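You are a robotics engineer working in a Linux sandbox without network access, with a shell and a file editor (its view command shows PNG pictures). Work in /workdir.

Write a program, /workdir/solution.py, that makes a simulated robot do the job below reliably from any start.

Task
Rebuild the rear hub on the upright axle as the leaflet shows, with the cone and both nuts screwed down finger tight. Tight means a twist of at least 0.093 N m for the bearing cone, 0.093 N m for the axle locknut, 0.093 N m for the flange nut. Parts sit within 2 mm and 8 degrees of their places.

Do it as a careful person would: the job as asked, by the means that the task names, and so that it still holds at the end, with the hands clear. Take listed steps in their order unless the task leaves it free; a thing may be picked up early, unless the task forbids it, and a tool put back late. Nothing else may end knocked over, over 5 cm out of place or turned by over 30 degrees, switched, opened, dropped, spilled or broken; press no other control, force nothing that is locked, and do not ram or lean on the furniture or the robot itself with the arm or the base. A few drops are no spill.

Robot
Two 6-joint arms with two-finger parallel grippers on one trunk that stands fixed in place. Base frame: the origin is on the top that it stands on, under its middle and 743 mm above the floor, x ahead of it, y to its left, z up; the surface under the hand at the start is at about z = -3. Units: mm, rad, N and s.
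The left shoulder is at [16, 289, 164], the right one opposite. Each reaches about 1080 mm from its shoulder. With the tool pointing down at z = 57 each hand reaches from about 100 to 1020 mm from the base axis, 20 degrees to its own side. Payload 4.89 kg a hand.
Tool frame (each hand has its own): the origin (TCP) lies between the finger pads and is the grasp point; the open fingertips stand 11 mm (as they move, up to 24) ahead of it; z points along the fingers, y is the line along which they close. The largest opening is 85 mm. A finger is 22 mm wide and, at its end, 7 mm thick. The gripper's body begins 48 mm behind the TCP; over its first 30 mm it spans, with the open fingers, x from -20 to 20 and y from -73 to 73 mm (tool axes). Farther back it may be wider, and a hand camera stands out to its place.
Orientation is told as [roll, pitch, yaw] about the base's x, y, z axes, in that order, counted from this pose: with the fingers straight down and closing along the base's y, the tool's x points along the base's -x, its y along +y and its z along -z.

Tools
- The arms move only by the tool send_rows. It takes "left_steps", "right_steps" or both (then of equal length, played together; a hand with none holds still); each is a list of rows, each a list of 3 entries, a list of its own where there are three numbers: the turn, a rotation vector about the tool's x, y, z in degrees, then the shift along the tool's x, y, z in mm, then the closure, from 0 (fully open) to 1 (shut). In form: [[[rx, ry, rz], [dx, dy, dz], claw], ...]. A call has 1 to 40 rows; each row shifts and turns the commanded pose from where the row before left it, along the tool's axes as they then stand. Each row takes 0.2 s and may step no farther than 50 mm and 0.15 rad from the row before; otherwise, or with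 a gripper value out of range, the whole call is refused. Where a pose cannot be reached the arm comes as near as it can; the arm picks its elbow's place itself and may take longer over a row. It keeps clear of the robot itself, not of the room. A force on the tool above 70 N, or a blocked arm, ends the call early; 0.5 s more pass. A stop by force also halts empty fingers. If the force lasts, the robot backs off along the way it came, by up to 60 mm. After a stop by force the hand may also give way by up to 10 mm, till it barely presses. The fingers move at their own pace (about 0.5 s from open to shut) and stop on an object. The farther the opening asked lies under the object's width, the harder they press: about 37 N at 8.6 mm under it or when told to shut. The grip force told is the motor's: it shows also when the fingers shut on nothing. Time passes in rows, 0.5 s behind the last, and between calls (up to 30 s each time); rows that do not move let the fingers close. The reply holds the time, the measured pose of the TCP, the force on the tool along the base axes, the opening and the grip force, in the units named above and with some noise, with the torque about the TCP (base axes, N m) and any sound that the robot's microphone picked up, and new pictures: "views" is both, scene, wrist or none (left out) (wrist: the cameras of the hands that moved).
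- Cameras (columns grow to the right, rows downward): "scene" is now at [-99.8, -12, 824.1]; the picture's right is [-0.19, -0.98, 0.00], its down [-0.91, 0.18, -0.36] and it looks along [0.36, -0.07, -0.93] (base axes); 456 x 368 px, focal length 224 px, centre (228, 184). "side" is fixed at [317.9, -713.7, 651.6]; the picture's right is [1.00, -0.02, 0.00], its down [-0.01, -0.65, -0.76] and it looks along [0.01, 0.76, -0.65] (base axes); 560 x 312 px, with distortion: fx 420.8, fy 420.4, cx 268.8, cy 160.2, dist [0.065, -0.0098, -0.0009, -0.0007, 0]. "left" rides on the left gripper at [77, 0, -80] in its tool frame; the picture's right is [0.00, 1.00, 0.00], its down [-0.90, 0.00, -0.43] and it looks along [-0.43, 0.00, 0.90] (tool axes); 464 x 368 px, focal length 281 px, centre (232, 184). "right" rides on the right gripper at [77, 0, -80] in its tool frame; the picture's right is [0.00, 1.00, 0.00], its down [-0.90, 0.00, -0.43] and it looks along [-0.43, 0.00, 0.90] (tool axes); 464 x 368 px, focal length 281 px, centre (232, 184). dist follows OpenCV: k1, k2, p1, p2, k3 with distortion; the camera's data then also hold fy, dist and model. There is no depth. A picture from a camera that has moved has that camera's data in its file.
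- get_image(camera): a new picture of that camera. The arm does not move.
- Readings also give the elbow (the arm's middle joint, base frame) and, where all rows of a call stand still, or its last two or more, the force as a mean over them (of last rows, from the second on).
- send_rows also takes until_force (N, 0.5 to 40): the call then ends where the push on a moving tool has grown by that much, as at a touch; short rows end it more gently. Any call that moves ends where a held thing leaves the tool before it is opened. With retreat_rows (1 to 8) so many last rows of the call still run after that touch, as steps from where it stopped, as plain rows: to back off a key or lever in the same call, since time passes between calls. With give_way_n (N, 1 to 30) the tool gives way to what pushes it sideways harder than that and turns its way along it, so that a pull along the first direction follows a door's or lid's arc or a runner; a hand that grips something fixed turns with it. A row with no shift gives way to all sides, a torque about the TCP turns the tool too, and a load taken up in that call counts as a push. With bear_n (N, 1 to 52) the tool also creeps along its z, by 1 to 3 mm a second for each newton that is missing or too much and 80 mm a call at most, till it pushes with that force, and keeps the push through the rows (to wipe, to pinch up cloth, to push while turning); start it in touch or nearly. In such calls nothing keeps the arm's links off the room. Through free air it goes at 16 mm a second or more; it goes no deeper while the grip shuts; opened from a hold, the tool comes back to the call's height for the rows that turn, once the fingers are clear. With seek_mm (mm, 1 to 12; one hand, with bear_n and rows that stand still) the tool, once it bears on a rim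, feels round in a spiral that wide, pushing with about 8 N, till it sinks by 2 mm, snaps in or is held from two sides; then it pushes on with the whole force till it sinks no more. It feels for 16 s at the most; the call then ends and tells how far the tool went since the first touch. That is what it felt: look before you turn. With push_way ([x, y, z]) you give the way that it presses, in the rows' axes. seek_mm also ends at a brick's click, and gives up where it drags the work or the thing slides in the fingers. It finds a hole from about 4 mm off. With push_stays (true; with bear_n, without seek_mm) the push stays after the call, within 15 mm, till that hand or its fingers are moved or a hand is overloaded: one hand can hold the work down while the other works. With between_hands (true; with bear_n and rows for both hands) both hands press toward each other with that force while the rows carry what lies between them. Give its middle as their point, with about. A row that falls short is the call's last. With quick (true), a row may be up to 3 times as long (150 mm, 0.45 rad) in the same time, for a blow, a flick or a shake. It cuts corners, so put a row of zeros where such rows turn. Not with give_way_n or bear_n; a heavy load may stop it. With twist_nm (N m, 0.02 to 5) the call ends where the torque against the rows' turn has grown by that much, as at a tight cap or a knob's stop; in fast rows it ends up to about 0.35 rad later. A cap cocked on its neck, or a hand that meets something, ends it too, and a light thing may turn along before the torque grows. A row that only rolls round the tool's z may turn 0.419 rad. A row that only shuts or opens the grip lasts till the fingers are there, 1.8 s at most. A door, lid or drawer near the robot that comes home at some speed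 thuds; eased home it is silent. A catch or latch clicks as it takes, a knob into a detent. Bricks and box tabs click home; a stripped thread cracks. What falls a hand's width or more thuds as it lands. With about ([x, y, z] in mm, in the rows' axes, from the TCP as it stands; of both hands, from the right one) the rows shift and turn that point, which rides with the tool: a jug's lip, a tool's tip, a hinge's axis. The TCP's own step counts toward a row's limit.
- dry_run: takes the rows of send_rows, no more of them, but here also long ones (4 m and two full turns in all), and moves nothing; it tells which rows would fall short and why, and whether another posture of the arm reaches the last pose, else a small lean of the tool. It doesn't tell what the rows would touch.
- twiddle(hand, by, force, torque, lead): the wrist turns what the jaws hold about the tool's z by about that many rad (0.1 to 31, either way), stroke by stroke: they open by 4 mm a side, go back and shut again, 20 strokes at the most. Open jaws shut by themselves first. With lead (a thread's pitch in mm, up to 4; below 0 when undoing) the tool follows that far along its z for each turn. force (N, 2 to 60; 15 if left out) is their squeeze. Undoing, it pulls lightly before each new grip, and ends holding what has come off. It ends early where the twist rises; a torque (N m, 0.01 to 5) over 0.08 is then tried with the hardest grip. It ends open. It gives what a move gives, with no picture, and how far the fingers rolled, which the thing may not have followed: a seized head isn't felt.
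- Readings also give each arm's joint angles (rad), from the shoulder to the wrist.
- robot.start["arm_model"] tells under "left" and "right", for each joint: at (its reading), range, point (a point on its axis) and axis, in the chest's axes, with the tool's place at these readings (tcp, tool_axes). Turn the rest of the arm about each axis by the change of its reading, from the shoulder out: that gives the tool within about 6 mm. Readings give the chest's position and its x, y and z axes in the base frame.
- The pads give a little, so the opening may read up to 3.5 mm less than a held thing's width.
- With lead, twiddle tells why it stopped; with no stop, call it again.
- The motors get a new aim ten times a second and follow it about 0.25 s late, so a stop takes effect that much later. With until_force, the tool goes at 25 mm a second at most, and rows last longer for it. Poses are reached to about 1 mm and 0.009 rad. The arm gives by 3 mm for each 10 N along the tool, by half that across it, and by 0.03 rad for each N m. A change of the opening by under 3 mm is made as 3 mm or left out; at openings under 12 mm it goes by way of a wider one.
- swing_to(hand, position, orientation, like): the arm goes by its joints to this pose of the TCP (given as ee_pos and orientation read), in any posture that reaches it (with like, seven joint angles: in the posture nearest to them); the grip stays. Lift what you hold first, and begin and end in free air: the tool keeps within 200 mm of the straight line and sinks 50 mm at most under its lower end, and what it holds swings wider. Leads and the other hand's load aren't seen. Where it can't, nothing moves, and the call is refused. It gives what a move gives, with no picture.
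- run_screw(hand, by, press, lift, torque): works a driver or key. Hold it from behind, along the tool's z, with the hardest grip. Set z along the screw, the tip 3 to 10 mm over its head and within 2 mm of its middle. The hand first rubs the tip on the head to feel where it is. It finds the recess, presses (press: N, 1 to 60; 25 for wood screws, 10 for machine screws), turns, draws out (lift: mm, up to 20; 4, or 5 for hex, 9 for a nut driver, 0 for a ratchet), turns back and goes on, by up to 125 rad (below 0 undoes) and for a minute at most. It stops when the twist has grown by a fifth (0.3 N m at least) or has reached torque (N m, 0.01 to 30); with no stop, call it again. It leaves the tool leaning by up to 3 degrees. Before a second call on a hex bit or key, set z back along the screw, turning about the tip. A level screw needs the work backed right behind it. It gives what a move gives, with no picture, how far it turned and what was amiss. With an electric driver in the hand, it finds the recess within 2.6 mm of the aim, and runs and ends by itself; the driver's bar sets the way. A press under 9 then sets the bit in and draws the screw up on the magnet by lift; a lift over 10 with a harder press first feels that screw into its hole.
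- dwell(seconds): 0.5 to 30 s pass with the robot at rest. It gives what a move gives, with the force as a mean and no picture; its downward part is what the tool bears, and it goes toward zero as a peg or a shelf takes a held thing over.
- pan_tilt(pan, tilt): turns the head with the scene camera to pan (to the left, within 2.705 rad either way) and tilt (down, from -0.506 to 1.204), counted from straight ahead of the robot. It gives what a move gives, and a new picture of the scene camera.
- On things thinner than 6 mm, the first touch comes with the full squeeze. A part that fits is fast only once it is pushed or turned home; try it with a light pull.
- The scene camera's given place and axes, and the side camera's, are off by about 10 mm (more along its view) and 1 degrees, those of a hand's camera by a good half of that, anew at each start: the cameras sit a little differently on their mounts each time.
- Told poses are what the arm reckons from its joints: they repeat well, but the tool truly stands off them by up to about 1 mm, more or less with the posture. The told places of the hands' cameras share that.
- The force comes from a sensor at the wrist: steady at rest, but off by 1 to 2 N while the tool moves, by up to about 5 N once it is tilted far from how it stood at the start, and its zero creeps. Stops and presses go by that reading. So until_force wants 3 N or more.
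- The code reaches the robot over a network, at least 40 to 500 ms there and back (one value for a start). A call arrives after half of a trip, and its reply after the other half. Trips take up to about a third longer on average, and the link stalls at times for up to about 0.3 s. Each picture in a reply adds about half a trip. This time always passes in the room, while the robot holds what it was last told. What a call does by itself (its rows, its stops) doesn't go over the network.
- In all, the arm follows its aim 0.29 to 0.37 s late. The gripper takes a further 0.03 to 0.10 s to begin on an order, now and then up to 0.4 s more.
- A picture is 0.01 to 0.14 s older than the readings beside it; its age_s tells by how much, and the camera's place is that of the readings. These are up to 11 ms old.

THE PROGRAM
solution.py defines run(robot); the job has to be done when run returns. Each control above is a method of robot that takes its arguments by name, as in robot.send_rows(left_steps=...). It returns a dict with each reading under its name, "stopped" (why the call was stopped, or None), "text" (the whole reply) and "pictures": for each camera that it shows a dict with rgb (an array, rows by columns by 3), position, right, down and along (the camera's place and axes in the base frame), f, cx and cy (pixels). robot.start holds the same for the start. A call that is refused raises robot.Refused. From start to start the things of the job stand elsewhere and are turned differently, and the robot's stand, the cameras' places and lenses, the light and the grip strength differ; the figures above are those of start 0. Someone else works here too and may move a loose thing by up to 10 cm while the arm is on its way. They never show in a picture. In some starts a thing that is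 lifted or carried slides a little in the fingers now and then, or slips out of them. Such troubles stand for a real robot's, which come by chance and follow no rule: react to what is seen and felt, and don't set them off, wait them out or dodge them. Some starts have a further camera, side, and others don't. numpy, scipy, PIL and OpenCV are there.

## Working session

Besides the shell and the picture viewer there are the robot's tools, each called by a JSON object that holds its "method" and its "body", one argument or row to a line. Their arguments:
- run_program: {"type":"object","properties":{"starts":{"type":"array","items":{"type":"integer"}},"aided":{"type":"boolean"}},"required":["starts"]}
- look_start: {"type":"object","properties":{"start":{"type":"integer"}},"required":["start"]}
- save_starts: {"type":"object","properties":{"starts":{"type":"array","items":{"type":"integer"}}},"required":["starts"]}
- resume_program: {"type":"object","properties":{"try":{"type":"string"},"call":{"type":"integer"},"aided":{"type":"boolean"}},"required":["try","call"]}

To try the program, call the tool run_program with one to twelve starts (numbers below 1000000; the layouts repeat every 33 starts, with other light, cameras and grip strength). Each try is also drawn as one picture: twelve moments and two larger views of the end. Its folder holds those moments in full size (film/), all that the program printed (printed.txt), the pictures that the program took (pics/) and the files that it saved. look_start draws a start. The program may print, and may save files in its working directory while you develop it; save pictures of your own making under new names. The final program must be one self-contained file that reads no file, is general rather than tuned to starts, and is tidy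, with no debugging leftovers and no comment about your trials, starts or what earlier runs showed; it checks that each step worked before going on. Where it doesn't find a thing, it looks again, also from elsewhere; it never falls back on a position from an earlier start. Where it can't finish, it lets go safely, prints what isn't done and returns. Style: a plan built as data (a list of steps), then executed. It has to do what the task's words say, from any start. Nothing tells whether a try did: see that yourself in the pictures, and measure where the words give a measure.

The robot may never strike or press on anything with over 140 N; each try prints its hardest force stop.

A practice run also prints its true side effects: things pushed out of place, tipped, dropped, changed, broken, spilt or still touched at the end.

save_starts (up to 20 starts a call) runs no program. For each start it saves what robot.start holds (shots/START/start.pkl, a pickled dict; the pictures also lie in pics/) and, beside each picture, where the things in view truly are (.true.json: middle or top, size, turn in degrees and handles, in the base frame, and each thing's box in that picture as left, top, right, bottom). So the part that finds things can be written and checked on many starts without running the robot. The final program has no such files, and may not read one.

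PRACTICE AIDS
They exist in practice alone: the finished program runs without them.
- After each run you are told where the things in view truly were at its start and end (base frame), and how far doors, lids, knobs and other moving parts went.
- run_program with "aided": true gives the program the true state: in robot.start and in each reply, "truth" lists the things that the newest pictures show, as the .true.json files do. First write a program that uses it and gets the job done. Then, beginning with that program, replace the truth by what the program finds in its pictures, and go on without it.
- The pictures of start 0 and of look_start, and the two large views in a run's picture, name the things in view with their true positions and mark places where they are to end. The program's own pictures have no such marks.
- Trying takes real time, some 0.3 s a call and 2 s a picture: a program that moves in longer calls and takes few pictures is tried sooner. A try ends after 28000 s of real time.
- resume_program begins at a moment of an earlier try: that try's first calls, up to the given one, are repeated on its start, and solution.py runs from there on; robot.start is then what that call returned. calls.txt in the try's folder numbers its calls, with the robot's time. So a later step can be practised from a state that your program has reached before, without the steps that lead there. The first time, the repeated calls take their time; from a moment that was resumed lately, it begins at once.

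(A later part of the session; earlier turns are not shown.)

```bash
cd /workdir && ls && cat dev/build.sh && wc -l src/* && cat src/a_head.py src/b_shapes.py
```

```text
__pycache__
dev
pics
runs
shots
solution.py
src
start0
tab.py
#!/bin/bash
cd /workdir; cat src/[a-x]_*.py src/y_log.py "$@" > solution.py; python3 -m py_compile solution.py
   90 src/a_head.py
  123 src/b_shapes.py
  299 src/c_vision.py
  162 src/d_hand.py
   57 src/e_plan.py
   56 src/f_bench.py
  452 src/g_job.py
   69 src/y_log.py
 1308 total
"""Rebuilds a bicycle rear hub on its upright axle, in the order of the leaflet."""
from contextlib import suppress
from dataclasses import dataclass, field
from itertools import product

import cv2
import numpy as np
from scipy import ndimage
from scipy.optimize import least_squares
from scipy.spatial.transform import Rotation

# ---------------------------------------------------------------- geometry

X, Y, UP = np.eye(3)
TOOL_DOWN = np.diag([-1.0, 1.0, -1.0])


def unit(v):
    return v / np.maximum(np.linalg.norm(v, axis=-1, keepdims=True), 1e-9)


def turn(rotvec):
    return cv2.Rodrigues(np.array(rotvec, float))[0]


def rotvec_of(rot):
    return Rotation.from_matrix(rot).as_rotvec()


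def about(axis, degrees):
    return turn(axis * np.radians(degrees))


def heading(v):
    return np.degrees(np.arctan2(v[1], v[0]))


def wrap(degrees, period=360.0):
    return (degrees + period / 2) % period - period / 2


def flat(v):
    return v * [1.0, 1.0, 0.0]


def at_height(p, z):
    return np.array([p[0], p[1], z], float)


def facing(yaw, lean=0.0):
    """Tool axes with the fingers down; a positive lean lifts the camera's side."""
    return about(UP, yaw) @ about(Y, lean) @ TOOL_DOWN


@dataclass
class Pose:
    pos: np.ndarray
    rot: np.ndarray = field(default_factory=lambda: np.eye(3))

    def __matmul__(self, other):
        return Pose(self.out(other.pos), self.rot @ other.rot)

    def out(self, points):
        return np.asarray(points) @ self.rot.T + self.pos

    def into(self, points):
        return (points - self.pos) @ self.rot

    def inverse(self):
        return Pose(-self.pos @ self.rot, self.rot.T)

    def shifted(self, by):
        return Pose(self.pos + by, self.rot)

    def spun(self, degrees):
        return Pose(self.pos, self.rot @ about(UP, degrees))

    @property
    def axis(self):
        return self.rot[:, 2]

    @property
    def yaw(self):
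        return heading(self.rot[:, 0])

    @property
    def tilt(self):
        return np.degrees(np.arccos(np.clip(self.rot[2, 2], -1, 1)))


# ---------------------------------------------------------------- shapes


class Wire:
    """Straight edges, each given by its two ends."""

    centre = np.zeros(3)

    def __init__(self, edges, per_edge):
        a, b = np.array(edges, float).transpose(1, 0, 2)
        share = np.linspace(0.1, 0.9, per_edge)[:, None, None]
        self.points = (a + share * (b - a)).reshape(-1, 3)
        self.tangents = np.tile(unit(b - a), (per_edge, 1))

    def outline(self, eye):
        return self.points, self.tangents


class Slab(Wire):
    """The top of a rectangular plate, whose edges are eased by a millimetre."""

    def __init__(self, half_x, half_y, height):
        self.half, self.height = np.array([half_x, half_y]), height
        corners = [(half_x * i, half_y * j, -1) for i, j in ((1, 1), (-1, 1), (-1, -1), (1, -1))]
        super().__init__(list(zip(corners, corners[1:] + corners[:1])), 30)


class Solid:
    """A turned part, given by its section: (radius, height) up the outside, then down the bore.

    Radii equal to `flats` are half the width across a hexagon.
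    """

    def __init__(self, outside, bore, flats=None, dark=False):
        self.outside, self.flats, self.dark = np.array(outside, float), flats, dark
        self.section = np.array(outside + bore, float)
        self.radius, self.height = self.outside.max(0)
        self.centre = UP * self.height / 2
        self.filled = np.zeros((int(self.height * 5) + 4, int(self.radius * 5) + 4), np.uint8)
        cv2.fillPoly(self.filled, [np.round(self.section * 5 + [0, 1]).astype(np.int32)], 1)
        self.filled = cv2.erode(self.filled, np.ones((3, 3)))
        rims = [self.rim(r, h) for r, h in self.section if r > 0]
        self.rims = [np.vstack(column) for column in zip(*rims)]

    def half_height(self, rot):
        """How far it reaches below its middle when turned so."""
        radii, heights = self.outside.T
        return float(np.max(radii * np.hypot(*rot[:2, 2]) - (heights - self.height / 2) * rot[2, 2]))

    def resting(self, place, rot):
        """Its pose with its middle over `place` and its lowest point at that level."""
        return Pose(place + self.half_height(rot) * UP - rot @ self.centre, rot)

    def flipped(self, pose):
        return pose @ Pose(self.height * UP, about(Y, 180))

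    def rim(self, radius, height):
        count = 6 * int(np.clip(radius * 0.8, 4, 10))
        angle = (np.arange(count) + 0.5) * 2 * np.pi / count
        normal = np.round(angle * 3 / np.pi) * np.pi / 3 if radius == self.flats else angle
        reach = radius / np.cos(angle - normal)
        return (np.c_[reach * np.cos(angle), reach * np.sin(angle), np.full(count, height)],
                np.c_[-np.sin(normal), np.cos(normal), np.zeros(count)])

    def flanks(self, eye):
        """The lines along which the outer walls turn away from the eye."""
        away, bearing = max(np.hypot(eye[0], eye[1]), 1e-6), np.arctan2(eye[1], eye[0])
        for (r0, h0), (r1, h1) in zip(self.outside, self.outside[1:]):
            if h1 - h0 < 2.5:
                continue
            cosine = (r0 + (r1 - r0) * (eye[2] - h0) / (h1 - h0)) / away
            if abs(cosine) >= 1:
                continue
            count = int(min((h1 - h0) * away / np.linalg.norm(eye), 30)) + 1
            for angle in bearing + np.arccos(cosine) * np.array([1, -1]):
                scale = 1.0
                if r0 == r1 == self.flats:
                    angle, scale = (np.floor(angle * 3 / np.pi) + 0.5) * np.pi / 3, 2 / np.sqrt(3)
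                out = scale * np.array([np.cos(angle), np.sin(angle), 0])
                a, b = r0 * out + h0 * UP, r1 * out + h1 * UP
                yield a + (np.arange(count)[:, None] + 0.5) / count * (b - a), np.tile(unit(b - a), (count, 1))

    def hides(self, points, eye):
        reach = np.geomspace(0.3, 2 * self.radius + self.height, 36)
        ray = points[:, None] + unit(eye - points)[:, None] * reach[:, None]
        row = np.clip(np.round(ray[..., 2] * 5 + 1), 0, self.filled.shape[0] - 1).astype(int)
        col = np.clip(np.round(np.hypot(ray[..., 0], ray[..., 1]) * 5), 0, self.filled.shape[1] - 1).astype(int)
        return self.filled[row, col].any(1)

    def outline(self, eye):
        points, tangents = (np.vstack(column) for column in zip(self.rims, *self.flanks(eye)))
        seen = ~self.hides(points, eye)
        return points[seen], tangents[seen]


def ring(radius, bore, height, **looks):
    return Solid([(radius, 0), (radius, height)], [(bore, height), (bore, 0)], **looks)


BOARD = Slab(90, 100, 9.0)
PLATE = Slab(60, 70, 16.0)
LEAFLET = (134.0, 210.0, 266.0)  # how far its top leans back, half its width, its height
AXLE_HEIGHT = 201.0
AXLE_END = Solid([(4.75, 0), (4.75, 59.3), (4.05, 60)], [(0, 60), (0, 0)])
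FINGERTIPS = Wire([edge for s in (1, -1) for edge in (
    [(8, 44 * s, 11), (8, 50 * s, 11)], [(7, 42.8 * s, 11), (-6, 42.8 * s, 11)])], 10)

SHAPES = dict(
    seal=ring(14.5, 9.0, 5.0, dark=True),
    cage=Solid([(10, 0), (13, 2.8), (7.6, 6.2)], [(6.8, 6.2), (6.8, 0)]),
    shell=Solid([(22.4, 0), (22.4, 13), (29.2, 14), (16, 16), (16, 62), (29.2, 65), (22.4, 65.5), (22.4, 70.3),
                 (9.5, 70.3), (9.5, 80)], [(5.5, 80), (5.5, 10), (14, 10), (14, 0)]),
    shim=ring(18.5, 10.0, 1.8),
    freehub=Solid([(18.7, 0), (18.7, 1.4), (17, 1.4), (17, 33.4), (16.1, 35.7)],
                  [(13.6, 35.7), (13.6, 27.8), (5.5, 27.8), (5.5, 10), (9.7, 10), (9.7, 0)]),
    cone=Solid([(6.8, 0), (6.8, 4), (9.8, 4), (9.8, 4.6), (8.5, 4.8), (8.5, 17.7)], [(5, 17.7), (5, 0)], dark=True),
    spacer=ring(7.5, 5.3, 8.0),
    washer=ring(8.5, 5.0, 1.8),
    locknut=ring(8.5, 4.8, 6.0, flats=8.5),
    serrated=ring(11.5, 5.0, 2.5),
    flange=Solid([(10, 0), (10, 1.6), (7.5, 2.2), (7.5, 11)], [(4.8, 11), (4.8, 0)], flats=7.5),
)
```

```bash
cd /workdir && cat src/c_vision.py
```

```text
# ---------------------------------------------------------------- pictures

OPEN = 85.0

# A hand camera's right, down and along in the tool's axes, as the robot tells them.
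TOLD_CAMERA_AXES = Rotation.from_matrix(
    [[0.0019, -0.9027, -0.4302], [1.0, 0.00145, 0.0014], [-0.00065, -0.4302, 0.9027]]).as_matrix()


def finger_length(opening):
    """How far the fingertips stand ahead of the TCP."""
    return float(np.interp(opening, [0, 17, 25, 40, 60, 72, 85], [24, 24, 23.6, 22.3, 18.8, 15.5, 11]))


def sample(image, pixels, order=cv2.INTER_LINEAR):
    pixels = pixels.astype(np.float32)
    return cv2.remap(image, pixels[..., 0], pixels[..., 1], order, borderMode=cv2.BORDER_REPLICATE)


class View:
    """One picture of a hand camera. `mount` is the correction of its told place (mm, mrad)."""

    def __init__(self, picture, tcp, opening, mount):
        axes = Rotation.from_matrix(np.array([picture[k] for k in ("right", "down", "along")]).T).as_matrix()
        self.tool = Pose(tcp, axes @ TOLD_CAMERA_AXES.T)
        self.told = Pose(self.tool.out([76.3, -0.6, -80]), axes)
        self.focal, self.middle = picture["f"], np.array([picture["cx"], picture["cy"]]) - 0.5
        self.rgb = np.asarray(picture["rgb"], np.float32)
        self.remount(mount)
        self.clear = self.not_fingers(opening)
        smooth = cv2.GaussianBlur(self.rgb, (0, 0), 0.6)
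        self.dx, self.dy = (cv2.Scharr(smooth, -1, *way, scale=1 / 32) for way in ((1, 0), (0, 1)))
        xx, yy, xy = (self.dx ** 2).sum(2), (self.dy ** 2).sum(2), (self.dx * self.dy).sum(2)
        self.grain = float(np.sqrt(np.median(xx + yy))) + 0.3
        self.flow = np.dstack([xx - yy, 2 * xy]) * (self.clear / (xx + yy + (3 * self.grain) ** 2))[..., None]

    def remount(self, mount):
        self.camera = self.told @ Pose(mount[:3], turn(mount[3:] / 1000))

    def not_fingers(self, opening):
        clear = np.zeros(self.rgb.shape[:2], np.float32)
        clear[2:-2, 2:-2] = 1
        tip, inner = finger_length(opening) - 2, opening / 2
        for xs, ys, zs in (((-12, 12), (inner - 0.7, inner + 9), (tip - 40, tip)),
                           ((-9, 9), (inner, inner + 18), (tip - 40, tip - 3)),
                           ((-21, 21), (min(inner, 12), 76), (-48, tip - 36))):
            for side in (1, -1):
                box = self.project(self.tool.out([(x, side * y, z) for x in xs for y in ys for z in zs]))
                cv2.fillConvexPoly(clear, cv2.convexHull(np.round(box).astype(np.int32)), 0)
        return clear

    def project(self, points):
        local = self.camera.into(points)
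        return local[..., :2] / np.maximum(local[..., 2:], 1.0) * self.focal + self.middle

    def onto(self, pixels, z):
        slope = (np.asarray(pixels) - self.middle) / self.focal
        ray = np.concatenate([slope, np.ones_like(slope[..., :1])], -1) @ self.camera.rot.T
        return self.camera.pos + ray * (z - self.camera.pos[2]) / np.minimum(ray[..., 2:], -1e-3)

    def trace(self, shape, pose):
        """The shape's visible edge points, with their pixels and their normals in the picture."""
        points, tangents = shape.outline(pose.into(self.camera.pos))
        pixels = self.project(pose.out(points))
        along = unit(self.project(pose.out(points + 0.05 * tangents)) - pixels)
        return points, pixels, along[:, ::-1] * [1, -1]

    def snap(self, shape, pose, reach, anywhere=False):
        """Edge points of the shape, the picture's edges near them, their normals, and how many were sought."""
        points, pixels, normals = self.trace(shape, pose)
        if not anywhere:
            seen = sample(self.clear, pixels[None])[0] > 0.99
            points, pixels, normals = points[seen], pixels[seen], normals[seen]
        if not len(points):
            return points, pixels, normals, 0
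        steps = np.arange(-reach - 0.5, reach + 0.51, 0.5)
        line = pixels[:, None] + steps[:, None] * normals[:, None]
        dx, dy = (sample(image, line, cv2.INTER_CUBIC) for image in (self.dx, self.dy))
        nx, ny = normals.T[..., None, None]
        across, along = np.linalg.norm(dx * nx + dy * ny, axis=2), np.linalg.norm(dy * nx - dx * ny, axis=2)
        before, here, after = across[:, :-2], across[:, 1:-1], across[:, 2:]
        peak = (here >= before) & (here > after) & (here > 1.5 * self.grain) & (here > 2 * along[:, 1:-1])
        best = (peak * np.sqrt(here) * np.exp(-(steps[1:-1] / reach) ** 2)).argmax(1)
        before, here, after, found = (a[np.arange(len(best)), best] for a in (before, here, after, peak))
        offset = steps[best + 1] + 0.25 * (before - after) / np.minimum(before - 2 * here + after, -1e-6)
        return points[found], (pixels + offset[:, None] * normals)[found], normals[found], len(points)

    def agreement(self, shape, pose, places):
        """How well the picture's edges run along the shape's, for the shape shifted to each place."""
        _, pixels, normals = self.trace(shape, pose)
        middle = pose.out(shape.centre)
        shifts = self.project(middle + places - pose.pos) - self.project(middle)
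        flow = sample(self.flow, pixels + shifts[:, None])
        wanted = np.c_[normals[:, 0] ** 2 - normals[:, 1] ** 2, 2 * normals[:, 0] * normals[:, 1]]
        return flow.reshape(len(places), -1) @ wanted.ravel().astype(np.float32) / len(pixels)

    def finger_contrast(self, shifts):
        """How much darker the open fingertips are than what lies beside them, if shifted in the tool's axes."""
        points = FINGERTIPS.points
        outward = np.where(np.abs(FINGERTIPS.tangents[:, 1:2]) > 0.5, UP, -Y * np.sign(points[:, 1:2]))
        grey = np.log(self.rgb.mean(2) + 8)
        inside, outside = (sample(grey, self.project(self.tool.out(points + way * outward + shifts[:, None])))
                           for way in (-0.8, 0.8))
        return np.minimum(outside - inside, 0.8).mean(1)


@dataclass
class Fit:
    pose: Pose
    match: float


def best_of(fits):
    return max(fits, key=lambda fit: fit.match)


def grid(reach, step, a=X, b=Y):
    ticks = np.arange(-round(reach / step), round(reach / step) + 1) * step
    return (ticks[:, None, None] * a + ticks[None, :, None] * b).reshape(-1, 3)


def slide(views, shape, pose, shifts):
    """The best of the shifted poses."""
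    score = np.mean([view.agreement(shape, pose, pose.pos + shifts) for view in views], 0)
    return Fit(pose.shifted(shifts[score.argmax()]), float(score.max()))


def refine(views, shape, pose, slack, frame=np.eye(3), reaches=(3, 2, 1.5, 1.5)):
    """Pulls a shape onto the pictures' edges; the match is the share of its outline that lies on one.

    `slack` tells how far the pose may be off along and about the axes of `frame` (mm, degrees).
    """
    scale = np.r_[slack[:3], np.radians(slack[3:])]
    middle = pose.out(shape.centre)

    def moved(x):
        rot = turn(frame @ (x * scale)[3:]) @ pose.rot
        return Pose(middle + frame @ (x * scale)[:3] - rot @ shape.centre, rot)

    def misses(x):
        now = moved(x)
        return np.concatenate([((edges - view.project(now.out(points))) * normals).sum(1)
                               for view, (points, edges, normals, _) in zip(views, snapped)])

    x = np.zeros(6)
    for reach in reaches:
        snapped = [view.snap(shape, moved(x), reach) for view in views]
        miss = misses(x)
        slope = np.array([(miss - misses(x + 1e-3 * way)) / 1e-3 for way in np.eye(6)])
        for _ in range(3):
            weight = 1 / (1 + (miss / (0.3 * reach)) ** 2)
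            step = np.linalg.solve(slope * weight @ slope.T + np.eye(6), slope * weight @ miss - x)
            x, miss = x + step, miss - step @ slope
    sought = sum(entry[3] for entry in snapped)
    return Fit(moved(x), float(np.exp(-miss ** 2).sum() / max(sought, 30)))


def attitudes(tilts, step):
    """Ways for a part to lie, about `step` degrees apart."""
    return [about(UP, yaw) @ about(Y, tilt) for tilt in tilts
            for yaw in np.linspace(0, 360, max(1, round(360 / step * np.sin(np.radians(tilt)))), endpoint=False)]


def blots(views, radius, level, dark, known):
    """Places where something of this size stands out from the bench, with how plainly; `known` discs are left out."""
    step = 2.0
    places = np.dstack(np.meshgrid(np.arange(20, 720, step), np.arange(-560, 560, step), level))
    total, count = np.zeros((2, *places.shape[:2]))
    unknown = np.ones(total.shape, bool)
    for middle, reach in known:
        unknown &= np.linalg.norm(flat(places - middle), axis=2) > reach + 2
    for view in views:
        pixels = view.project(places)
        top = (16 * np.sqrt(sample(view.rgb, pixels))).astype(np.uint8)
        darker = cv2.medianBlur(top, int(4.5 * radius / step) | 1) - top.astype(np.float32)
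        odd = np.clip((darker if dark else np.abs(darker)).max(2) / 40, 0, 1) * unknown
        clear = ndimage.minimum_filter(sample(view.clear, pixels), int(2 * radius / step)) > 0.99
        weight = clear * (300 / np.linalg.norm(places - view.camera.pos, axis=2)) ** 2
        inner, outer = (cv2.GaussianBlur(odd, (0, 0), share * radius / step) for share in (0.6, 1.6))
        total, count = total + weight * (inner - outer), count + weight
    score = total / (count + 0.1)
    peaks = (score == ndimage.maximum_filter(score, int(2 * radius / step))) & (score > 0.04)
    order = np.argsort(-score[peaks])[:30]
    return list(zip(places[peaks][order], score[peaks][order]))


def sightings(views, shape, table, known):
    """Rough poses of what looks like this shape from afar, the likeliest first and those on `known` discs last."""
    size = max(shape.radius, (shape.radius + shape.height / 2) / 2)
    shifts = np.vstack([grid(2 + size / 3, 1 + size / 40) + z * UP for z in (0, 4.5, 9, 17)])
    fits = []
    for place, plainness in blots(views, size, table + 5 + shape.height / 2, shape.dark, known) + [
            (middle, -0.2) for middle, _ in known]:
        seeing = [view for view in views if sample(view.clear, view.project(place + grid(size, size))[None]).min() > 0]
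        seeing = sorted(seeing, key=lambda view: np.linalg.norm(view.camera.pos - place))[:3]
        if seeing:
            fit = best_of(slide(seeing, shape, shape.resting(at_height(place, table), rot), shifts)
                          for rot in attitudes((0, 18, 90, 180), 30))
            fits.append(Fit(fit.pose, fit.match + plainness / 2 - 0.1 / len(seeing)))
    return sorted(fits, key=lambda fit: -fit.match)


def recognise(views, shape, near, table):
    """The pose of a part that lies near a place in whatever way, from close pictures."""
    shifts = np.vstack([grid(4 + shape.radius / 4, 1.2) + z * UP for z in np.arange(0, 22, 1.5)])
    rough = [slide(views, shape, shape.resting(at_height(near, table), rot), shifts)
             for rot in attitudes(range(0, 181, 18), 20)]
    tried = [rough[0], rough[-1], *sorted(rough[1:-1], key=lambda fit: -fit.match)[:10]]
    spins = range(0, 60, 15) if shape.flats else [0]
    return best_of(refine(views, shape, fit.pose.spun(spin), [2, 2, 2, 8, 8, 8], reaches=(4, 3, 2, 1.5))
                   for fit in tried for spin in spins)


def in_fingers(view, shape, held):
    """Two fits of a held part: where it should be, and wherever between the pads it fits best."""
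    pose, frame = view.tool @ held, view.tool.rot
    pivot = view.tool.out(20 * UP)
    ray = unit(pivot - view.camera.pos)
    shifts = np.arange(-14, 14.1, 0.3)[:, None] * unit(np.cross(ray, frame[:, 1]))
    rough = [slide([view], shape, Pose(pivot + depth * ray, about(frame[:, 1], tip)) @ pose.shifted(-pivot), shifts)
             for tip in range(-48, 49, 6) for depth in range(-9, 13, 3)]
    moved = best_of(refine([view], shape, fit.pose, [2, 0.5, 2, 0, 4, 0], frame, (2, 1.5, 1.5))
                    for fit in sorted(rough, key=lambda fit: -fit.match)[:6])
    return refine([view], shape, pose, [0.3, 0.5, 0.1, 0, 0.3, 0], frame, (1.5, 1.5)), moved


def find_slab(view, slab, table, shade):
    """Where a plate lies that has more of `shade` than what is around it, or None."""
    step, ticks = 3.0, np.arange(-150, 151)
    half = np.round(slab.half / step).astype(int)
    image, middle = shade(cv2.GaussianBlur(view.rgb, (0, 0), 1.0) + 4), view.onto(view.middle * [1, 0.7], table + slab.height)
    best = Fit(None, 0.08)
    for yaw in range(-42, 43, 3):
        rot = about(UP, yaw)
        places = middle + step * (ticks[:, None, None] * rot[:, 0] + ticks[None, :, None] * rot[:, 1])
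        pixels = view.project(places)
        top, clear = sample(image, pixels), ndimage.minimum_filter(sample(view.clear, pixels), 5)
        sides = []
        for axis in (0, 1):
            rise = np.clip(np.roll(top, -2, axis) - np.roll(top, 2, axis), -0.4, 0.4) * clear
            rise = ndimage.uniform_filter1d(rise, 2 * half[1 - axis], 1 - axis)
            sides += [np.roll(rise, half[axis], axis), -np.roll(rise, -half[axis], axis)]
        score = np.sort(sides, 0)[:3].mean(0)
        if score.max() > best.match:
            best = Fit(Pose(places.reshape(-1, 3)[score.argmax()], rot), score.max())
    return best


def find_leaflet(view, near):
    """The middle of the leaflet's lower edge; it stands somewhere ahead of `near`."""
    (depth, half, height), share = LEAFLET, np.linspace(0.05, 0.95, 10)[:, None]
    rise = np.array([depth, 0, height]) / 2
    edge = np.vstack([share * s * half * Y + 4 * UP for s in (1, -1)] + [share * rise + s * half * Y for s in (1, -1)])
    inward = 7 * np.repeat([unit(rise), unit(rise), -Y, Y], len(share), 0)
    white = np.log(cv2.GaussianBlur(view.rgb[..., 2], (0, 0), 1.5) + 4)
    places, fits = near + 130 * X + grid(160, 5), []
    for yaw in range(-24, 25, 2):
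        inside, outside = (view.project(places[:, None] + (edge + s * inward) @ about(UP, yaw).T) for s in (1, -1))
        step = np.clip(sample(white, inside) - sample(white, outside), -0.4, 0.4)
        score = (step * sample(view.clear, inside) * sample(view.clear, outside)).mean(1)
        fits.append(Fit(Pose(places[score.argmax()], about(UP, yaw)), score.max()))
    return best_of(fits)


def paleness(rgb):
    return np.log(rgb[..., 0])


def blueness(rgb):
    return np.log(rgb[..., 2] / rgb[..., 1])


def calibrate(views, board, anchor=1.0):
    """The camera's true seat on the hand and the board's pose, from the board's edges and the fingertips."""
    shifts = grid(16, 0.6, Y, np.array([0.77, 0, 0.64]))
    tips = max((Fit(shifts[score.argmax()] + depth, score.max())
                for depth in np.arange(-27, 28, 1.5)[:, None] * [-0.6, 0, 0.8]
                for score in [sum(view.finger_contrast(shifts + depth) for view in views)]), key=lambda fit: fit.match)
    x = np.r_[-tips.pose @ TOLD_CAMERA_AXES, 0, 0, 0, board.pos, board.yaw]

    def apply(x):
        for view in views:
            view.remount(x[:6])
        return Pose(x[6:9], about(UP, x[9]))

    def misses(x):
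        board = apply(x)
        return np.concatenate([x[:6] / 20] + [
            weight * ((edges - view.project(pose.out(points))) * normals).sum(1)
            for view, pair in zip(views, snapped)
            for weight, pose, (points, edges, normals, _) in zip((1, anchor), (board, view.tool), pair)])

    for reach in (10, 5, 2.5, 2):
        board = apply(x)
        snapped = [(view.snap(BOARD, board, reach), view.snap(FINGERTIPS, view.tool, 2.5, True)) for view in views]
        x = least_squares(misses, x, loss="cauchy", f_scale=reach / 6).x
    return x[:6], refine(views, BOARD, apply(x), np.zeros(6), reaches=(2,))
```

```bash
cd /workdir && cat src/d_hand.py src/e_plan.py src/f_bench.py
```

```text
# ---------------------------------------------------------------- hands


SHORT = "fell short"
PITCH = 1.0


class Trouble(Exception):
    """A step did not go as it should."""


class Hand:
    WRIST, WRIST_LINKS, ARM_OFFSET = 242.0, (100.0, 127.0), 134.0

    def __init__(self, robot, name):
        self.robot, self.name = robot, name
        self.base = np.add(robot.start["chest position"], robot.start["arm_model"][name]["point"][0])
        self.side = np.sign(self.base[1])
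        self.mount = np.zeros(6)
        self.tip = None  # the axle's tip as this hand has measured it
        self.held = None  # the pose of what it holds, in the tool's frame
        self.parked = False
        self.read(robot.start)
        self.aim, self.asked = self.pose, min(self.opening, OPEN)

    def read(self, reply):
        def told(key):
            return np.array(reply[f"{self.name}_{key}"], float)

        self.reply = reply
        self.pose = Pose(told("ee_pos"), Rotation.from_euler("xyz", told("orientation")).as_matrix() @ TOOL_DOWN)
        self.force, self.torque = told("wrist_force"), told("wrist_torque")
        self.opening, self.squeeze = float(told("opening")), float(told("finger_force"))
        return reply

    def pan(self, pose):
        """The heading of the arm when the tool is at this pose."""
        wrist = flat(pose.out(-self.WRIST * UP) - self.base)
        return heading(wrist) + self.side * np.degrees(np.arcsin(min(1, self.ARM_OFFSET / np.linalg.norm(wrist))))

    def yaw(self, pose):
        """The tool's yaw, counted the way round that the wrist can turn."""
        return self.pan(pose) + wrap(heading(pose.rot[:, 1]) - 90 - self.pan(pose))

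    def fingers(self, pose, opening):
        return pose.out([(x, side * (opening / 2 + y), finger_length(opening) - z) for x in (-11, 0, 11)
                         for side in (1, -1) for y, z in ((0, 0), (7.5, 0), (0, 18), (17, 18))])

    def bulk(self, pose, opening):
        """Middles and radii of balls that fill the gripper, its camera, the wrist and the forearm's end."""
        gripper = np.array([(0, side * y, z, 20) for side in (1, -1) for y, z in (
            (opening / 2 + 12, finger_length(opening) - 55), (50, -65))]
            + [(82, 0, -90, 28), (-42, 0, -92, 12)] + [(0, 0, -z, 42) for z in (110, 150, 195, self.WRIST)])
        across = about(UP, self.pan(pose)) @ Y
        joint = pose.out(-self.WRIST * UP) - self.WRIST_LINKS[0] * unit(np.cross(pose.axis, across))
        end = joint + self.side * self.WRIST_LINKS[1] * across
        arm = [joint, (joint + end) / 2, end, end + 70 * unit(flat(self.base - end)) + 25 * UP]
        return np.vstack([pose.out(gripper[:, :3]), arm]), np.r_[gripper[:, 3], np.full(len(arm), 46)]

    def rows(self, path):
        closure = float(np.clip(1 - self.asked / OPEN, 0, 1))
        steps = [a.inverse() @ b for a, b in zip([self.aim] + path, path)]
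        return {self.name + "_steps": [
            [np.degrees(rotvec_of(step.rot)).round(5).tolist(), step.pos.round(4).tolist(), closure] for step in steps]}

    def follow(self, path, rest=0, **options):
        """Runs through the poses of `path`; returns why the call was stopped, or None."""
        path = list(path) + [path[-1] if path else self.aim] * rest
        for first in range(0, len(path), 40):
            part = path[first:first + 40]
            stopped = self.read(self.robot.send_rows(**self.rows(part), **options))["stopped"]
            self.aim, lag = part[-1], part[-1].inverse() @ self.pose
            if stopped or np.linalg.norm(lag.pos) > 6 or np.linalg.norm(rotvec_of(lag.rot)) > 0.04:
                self.aim = self.pose
                return stopped or SHORT
        return None

    def path(self, goals, step=45.0):
        """Straight lines from goal to goal, each of which starts and ends gently."""
        path = []
        for start, goal in zip([self.aim, *goals], goals):
            shift, yaw = goal.pos - start.pos, self.yaw(goal) - self.yaw(start)
            lean = rotvec_of(about(UP, -yaw) @ goal.rot @ start.rot.T)
            swing = np.linalg.norm(lean + np.radians(yaw) * UP)
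            count = int(np.ceil(np.pi / 2 * max(np.linalg.norm(shift) / step, swing / 0.145, 0.1)))
            path += [Pose(start.pos + s * shift, about(UP, s * yaw) @ turn(s * lean) @ start.rot)
                     for s in (1 - np.cos(np.pi * np.arange(1, count + 1) / count)) / 2]
        return path

    def reaches(self, *goals):
        path = self.path(goals)
        sparse = path[::-(len(path) // 20 + 1)][::-1]
        return "fall short" not in self.robot.dry_run(**self.rows(sparse))["text"]

    def move(self, *goals, step=45.0, rest=1, **options):
        stopped = self.follow(self.path(goals, step), rest, **options)
        if stopped == SHORT and goals:
            stopped = self.follow(self.path(goals[-1:], step / 3), rest, **options) if np.linalg.norm(self.pose.pos - goals[-1].pos) < 25 else stopped
        if stopped:
            raise Trouble(f"the {self.name} hand did not get to its place: {stopped}")
        if goals:
            # In free air the reading tells where the commanded pose really lies.
            off = self.aim.inverse() @ self.pose
            self.aim = self.aim @ Pose(off.pos / 2, turn(rotvec_of(off.rot) / 2))

    def feel(self, shift, force=4.0, step=2.0):
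        """Moves in a straight line until something is touched; tells whether it was."""
        count = max(1, int(np.ceil(np.linalg.norm(shift) / step)))
        return self.follow([self.aim.shifted(shift * i / count) for i in range(1, count + 1)], until_force=force)

    def jaws(self, opening):
        self.asked = opening
        self.follow([], rest=2)

    def seek(self):
        """Feels round for the hole under the held part."""
        self.follow([], rest=2, bear_n=8, seek_mm=3, push_way=(-UP @ self.aim.rot).tolist())
        self.aim = self.pose

    def holds(self, width):
        return -3 < self.opening - width < 4 and self.opening > self.asked + 0.7

    def foot(self):
        return self.pose.out(self.held.pos)

    def release(self, opening):
        self.held = None
        self.jaws(min(opening, OPEN))

    def look(self, *goals, **options):
        self.move(*goals, rest=2, views="wrist", **options)
        return View(self.reply["pictures"][self.name], self.pose.pos, self.opening, self.mount)

    def depth(self, pose):
        """How far the hand and its load reach below the TCP."""
        middles, radii = self.bulk(pose, self.asked)
        load = [np.linalg.norm(self.held.pos) + 10] if self.held else []
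        return max([27, pose.pos[2] - (middles[:, 2] - radii).min(), *load])

    def twiddle(self, by, **options):
        text = self.read(self.robot.twiddle(hand=self.name, by=by, lead=float(np.sign(by)) * PITCH, **options))["text"]
        self.aim, self.asked = self.pose, self.opening
        return text

    def lifted(self, z):
        return Pose(at_height(self.aim.pos, max(self.aim.pos[2], z)), self.aim.rot)

    def overhead(self, x, y, z):
        return Pose(np.array([x, self.side * y, z], float), facing(0))

    def park(self):
        """High up, with the shoulder turned away from the bench."""
        if not self.parked:
            self.move(self.lifted(300), self.overhead(285, 245, 660), self.overhead(100, 185, 690))
        self.parked = True

    def unpark(self):
        if self.parked:
            self.move(self.overhead(285, 245, 660), self.overhead(330, 150, 400))
        self.parked = False


# ---------------------------------------------------------------- the plan


@dataclass(frozen=True, eq=False)
class Step:
    """One part of the leaflet: where it is kept, how it is held and where it ends."""

    name: str
    shape: Solid
    board: str
    home: tuple  # its place on that board
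    seat: float  # the height of its foot over the table once it is on the axle
    width: float  # where the fingers take it
    tips: float  # where the fingertips cross its axis, over its foot
    lean: float = 0.0  # a leaning hand passes beside the axle, down to a low seat
    gap: float = 0.0  # how far over its seat the fingers may have to let go
    pinch: float = 8.0  # how far under its width the jaws are told to shut
    press: float = 6.0
    feeler: float = 0.0  # the opening at which the fingertips can feel its top on the axle; else it is looked at
    slack: float = 1.6  # how high it may stand when the step is done; later parts press some of them home
    threaded: bool = False
    one_way: bool = False
    loose: bool = False


PLAN = [
    Step("lower dust seal", SHAPES["seal"], "left", (-50, -68, 8), seat=42, width=29, tips=-3.2,
         lean=-36, press=20, slack=7),
    Step("lower ball cage", SHAPES["cage"], "left", (-50, -2, 8), seat=51.5, width=25.5, tips=-1.7,
         lean=-36, gap=3, slack=7),
    Step("hub shell", SHAPES["shell"], "left", (45, 60, 0), seat=47.5, width=18.4, tips=72.7,
         lean=-30, press=25, slack=3, one_way=True, loose=True),
    Step("wide shim", SHAPES["shim"], "left", (-50, 70, 8), seat=117.5, width=37, tips=-3.3,
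         lean=-30, gap=7, slack=4),
    Step("freehub body", SHAPES["freehub"], "left", (45, -40, 8), seat=119.3, width=35, tips=18,
         press=15, feeler=24, one_way=True, loose=True),
    Step("upper ball cage", SHAPES["cage"], "right", (60, 68, 8), seat=146, width=25.5, tips=0.5,
         gap=9, slack=4),
    Step("bearing cone", SHAPES["cone"], "right", (60, 0, 8), seat=148.7, width=17, tips=10,
         gap=7, feeler=12.5, threaded=True, one_way=True, loose=True),
    Step("upper dust seal", SHAPES["seal"], "right", (60, -68, 8), seat=155.3, width=29, tips=0.5,
         press=20, feeler=22),
    Step("axle spacer", SHAPES["spacer"], "right", (0, 68, 8), seat=166.5, width=15.5, tips=1,
         feeler=12.5),
    Step("first thin washer", SHAPES["washer"], "right", (0, 0, 8), seat=174.5, width=17, tips=-4,
         gap=4, pinch=4, feeler=12.5),
    Step("second thin washer", SHAPES["washer"], "right", (0, -68, 8), seat=176.3, width=17, tips=-4,
         gap=4, pinch=4, feeler=12.5),
    Step("axle locknut", SHAPES["locknut"], "right", (-60, 68, 8), seat=178.1, width=17, tips=1.5,
         gap=8, feeler=12.5, threaded=True),
    Step("serrated washer", SHAPES["serrated"], "right", (-60, 0, 8), seat=184.1, width=23, tips=-4,
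         pinch=4, feeler=12.5),
    Step("flange nut", SHAPES["flange"], "right", (-60, -68, 8), seat=186.5, width=15, tips=4,
         gap=8, feeler=12.5, threaded=True, one_way=True),
]


# ---------------------------------------------------------------- the bench


def from_column(beside, above):
    """The distance from a thing that stands on the table, given how far a point is beside and above it."""
    return np.hypot(np.maximum(beside, 0), np.maximum(above, 0)) + np.minimum(np.maximum(beside, above), 0)


class Bench:
    """What is known of where things stand."""

    def __init__(self):
        self.table, self.plate, self.leaflet = -5.0, None, None
        self.boards, self.places, self.fitted, self.pegs = {}, {}, {}, []

    def slabs(self):
        return [(BOARD, pose) for pose in self.boards.values()] + [(PLATE, self.plate)]

    def home(self, step):
        return self.boards[step.board] @ Pose(np.array(step.home, float))

    def discs(self, but):
        """Middle and radius of the axle's foot and of the other parts that lie about."""
        return [(self.plate.pos, 24)] + [(pose.out(step.shape.centre), step.shape.radius)
                                         for step, pose in self.places.items() if step is not but]

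    def posts(self, but):
        """Top and radius of everything that counts as an upright cylinder."""
        yield at_height(self.plate.pos, self.table + AXLE_HEIGHT), 5
        yield at_height(self.plate.pos, self.table + 34), 30
        yield from self.pegs
        for step, pose in {**self.places, **self.fitted}.items():
            if step is not but:
                shape = step.shape
                yield (pose.out(shape.centre) + shape.half_height(-pose.rot) * UP,
                       np.hypot(shape.radius, shape.height / 2 * np.sin(np.radians(pose.tilt))))

    def room(self, points, but=None):
        """How far each point is from the nearest obstacle."""
        tops, radii = (np.array(column)[:, None] for column in zip(*self.posts(but)))
        gaps = [points[:, 2] - self.table,
                *from_column(np.linalg.norm(flat(points - tops), axis=2) - radii, (points - tops)[..., 2])]
        for slab, pose in self.slabs():
            local = pose.into(points)
            gaps.append(from_column((np.abs(local[:, :2]) - slab.half).max(1), local[:, 2]))
        (x, y, z), (depth, half, height) = self.leaflet.into(points).T, LEAFLET
        gaps.append(np.max([(z * depth - x * height) / np.hypot(depth, height), np.abs(y) - half, z - height], 0))
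        return np.min(gaps, 0)

    def free_spots(self, but):
        """The flat places with the most room around them."""
        spots = np.vstack([grid(150, 30) + [290, 0, self.table], [self.home(s).pos for s in PLAN if not s.home[2]]])
        return spots[np.argsort(-self.room(spots + 60 * UP, but))[:5]]
```

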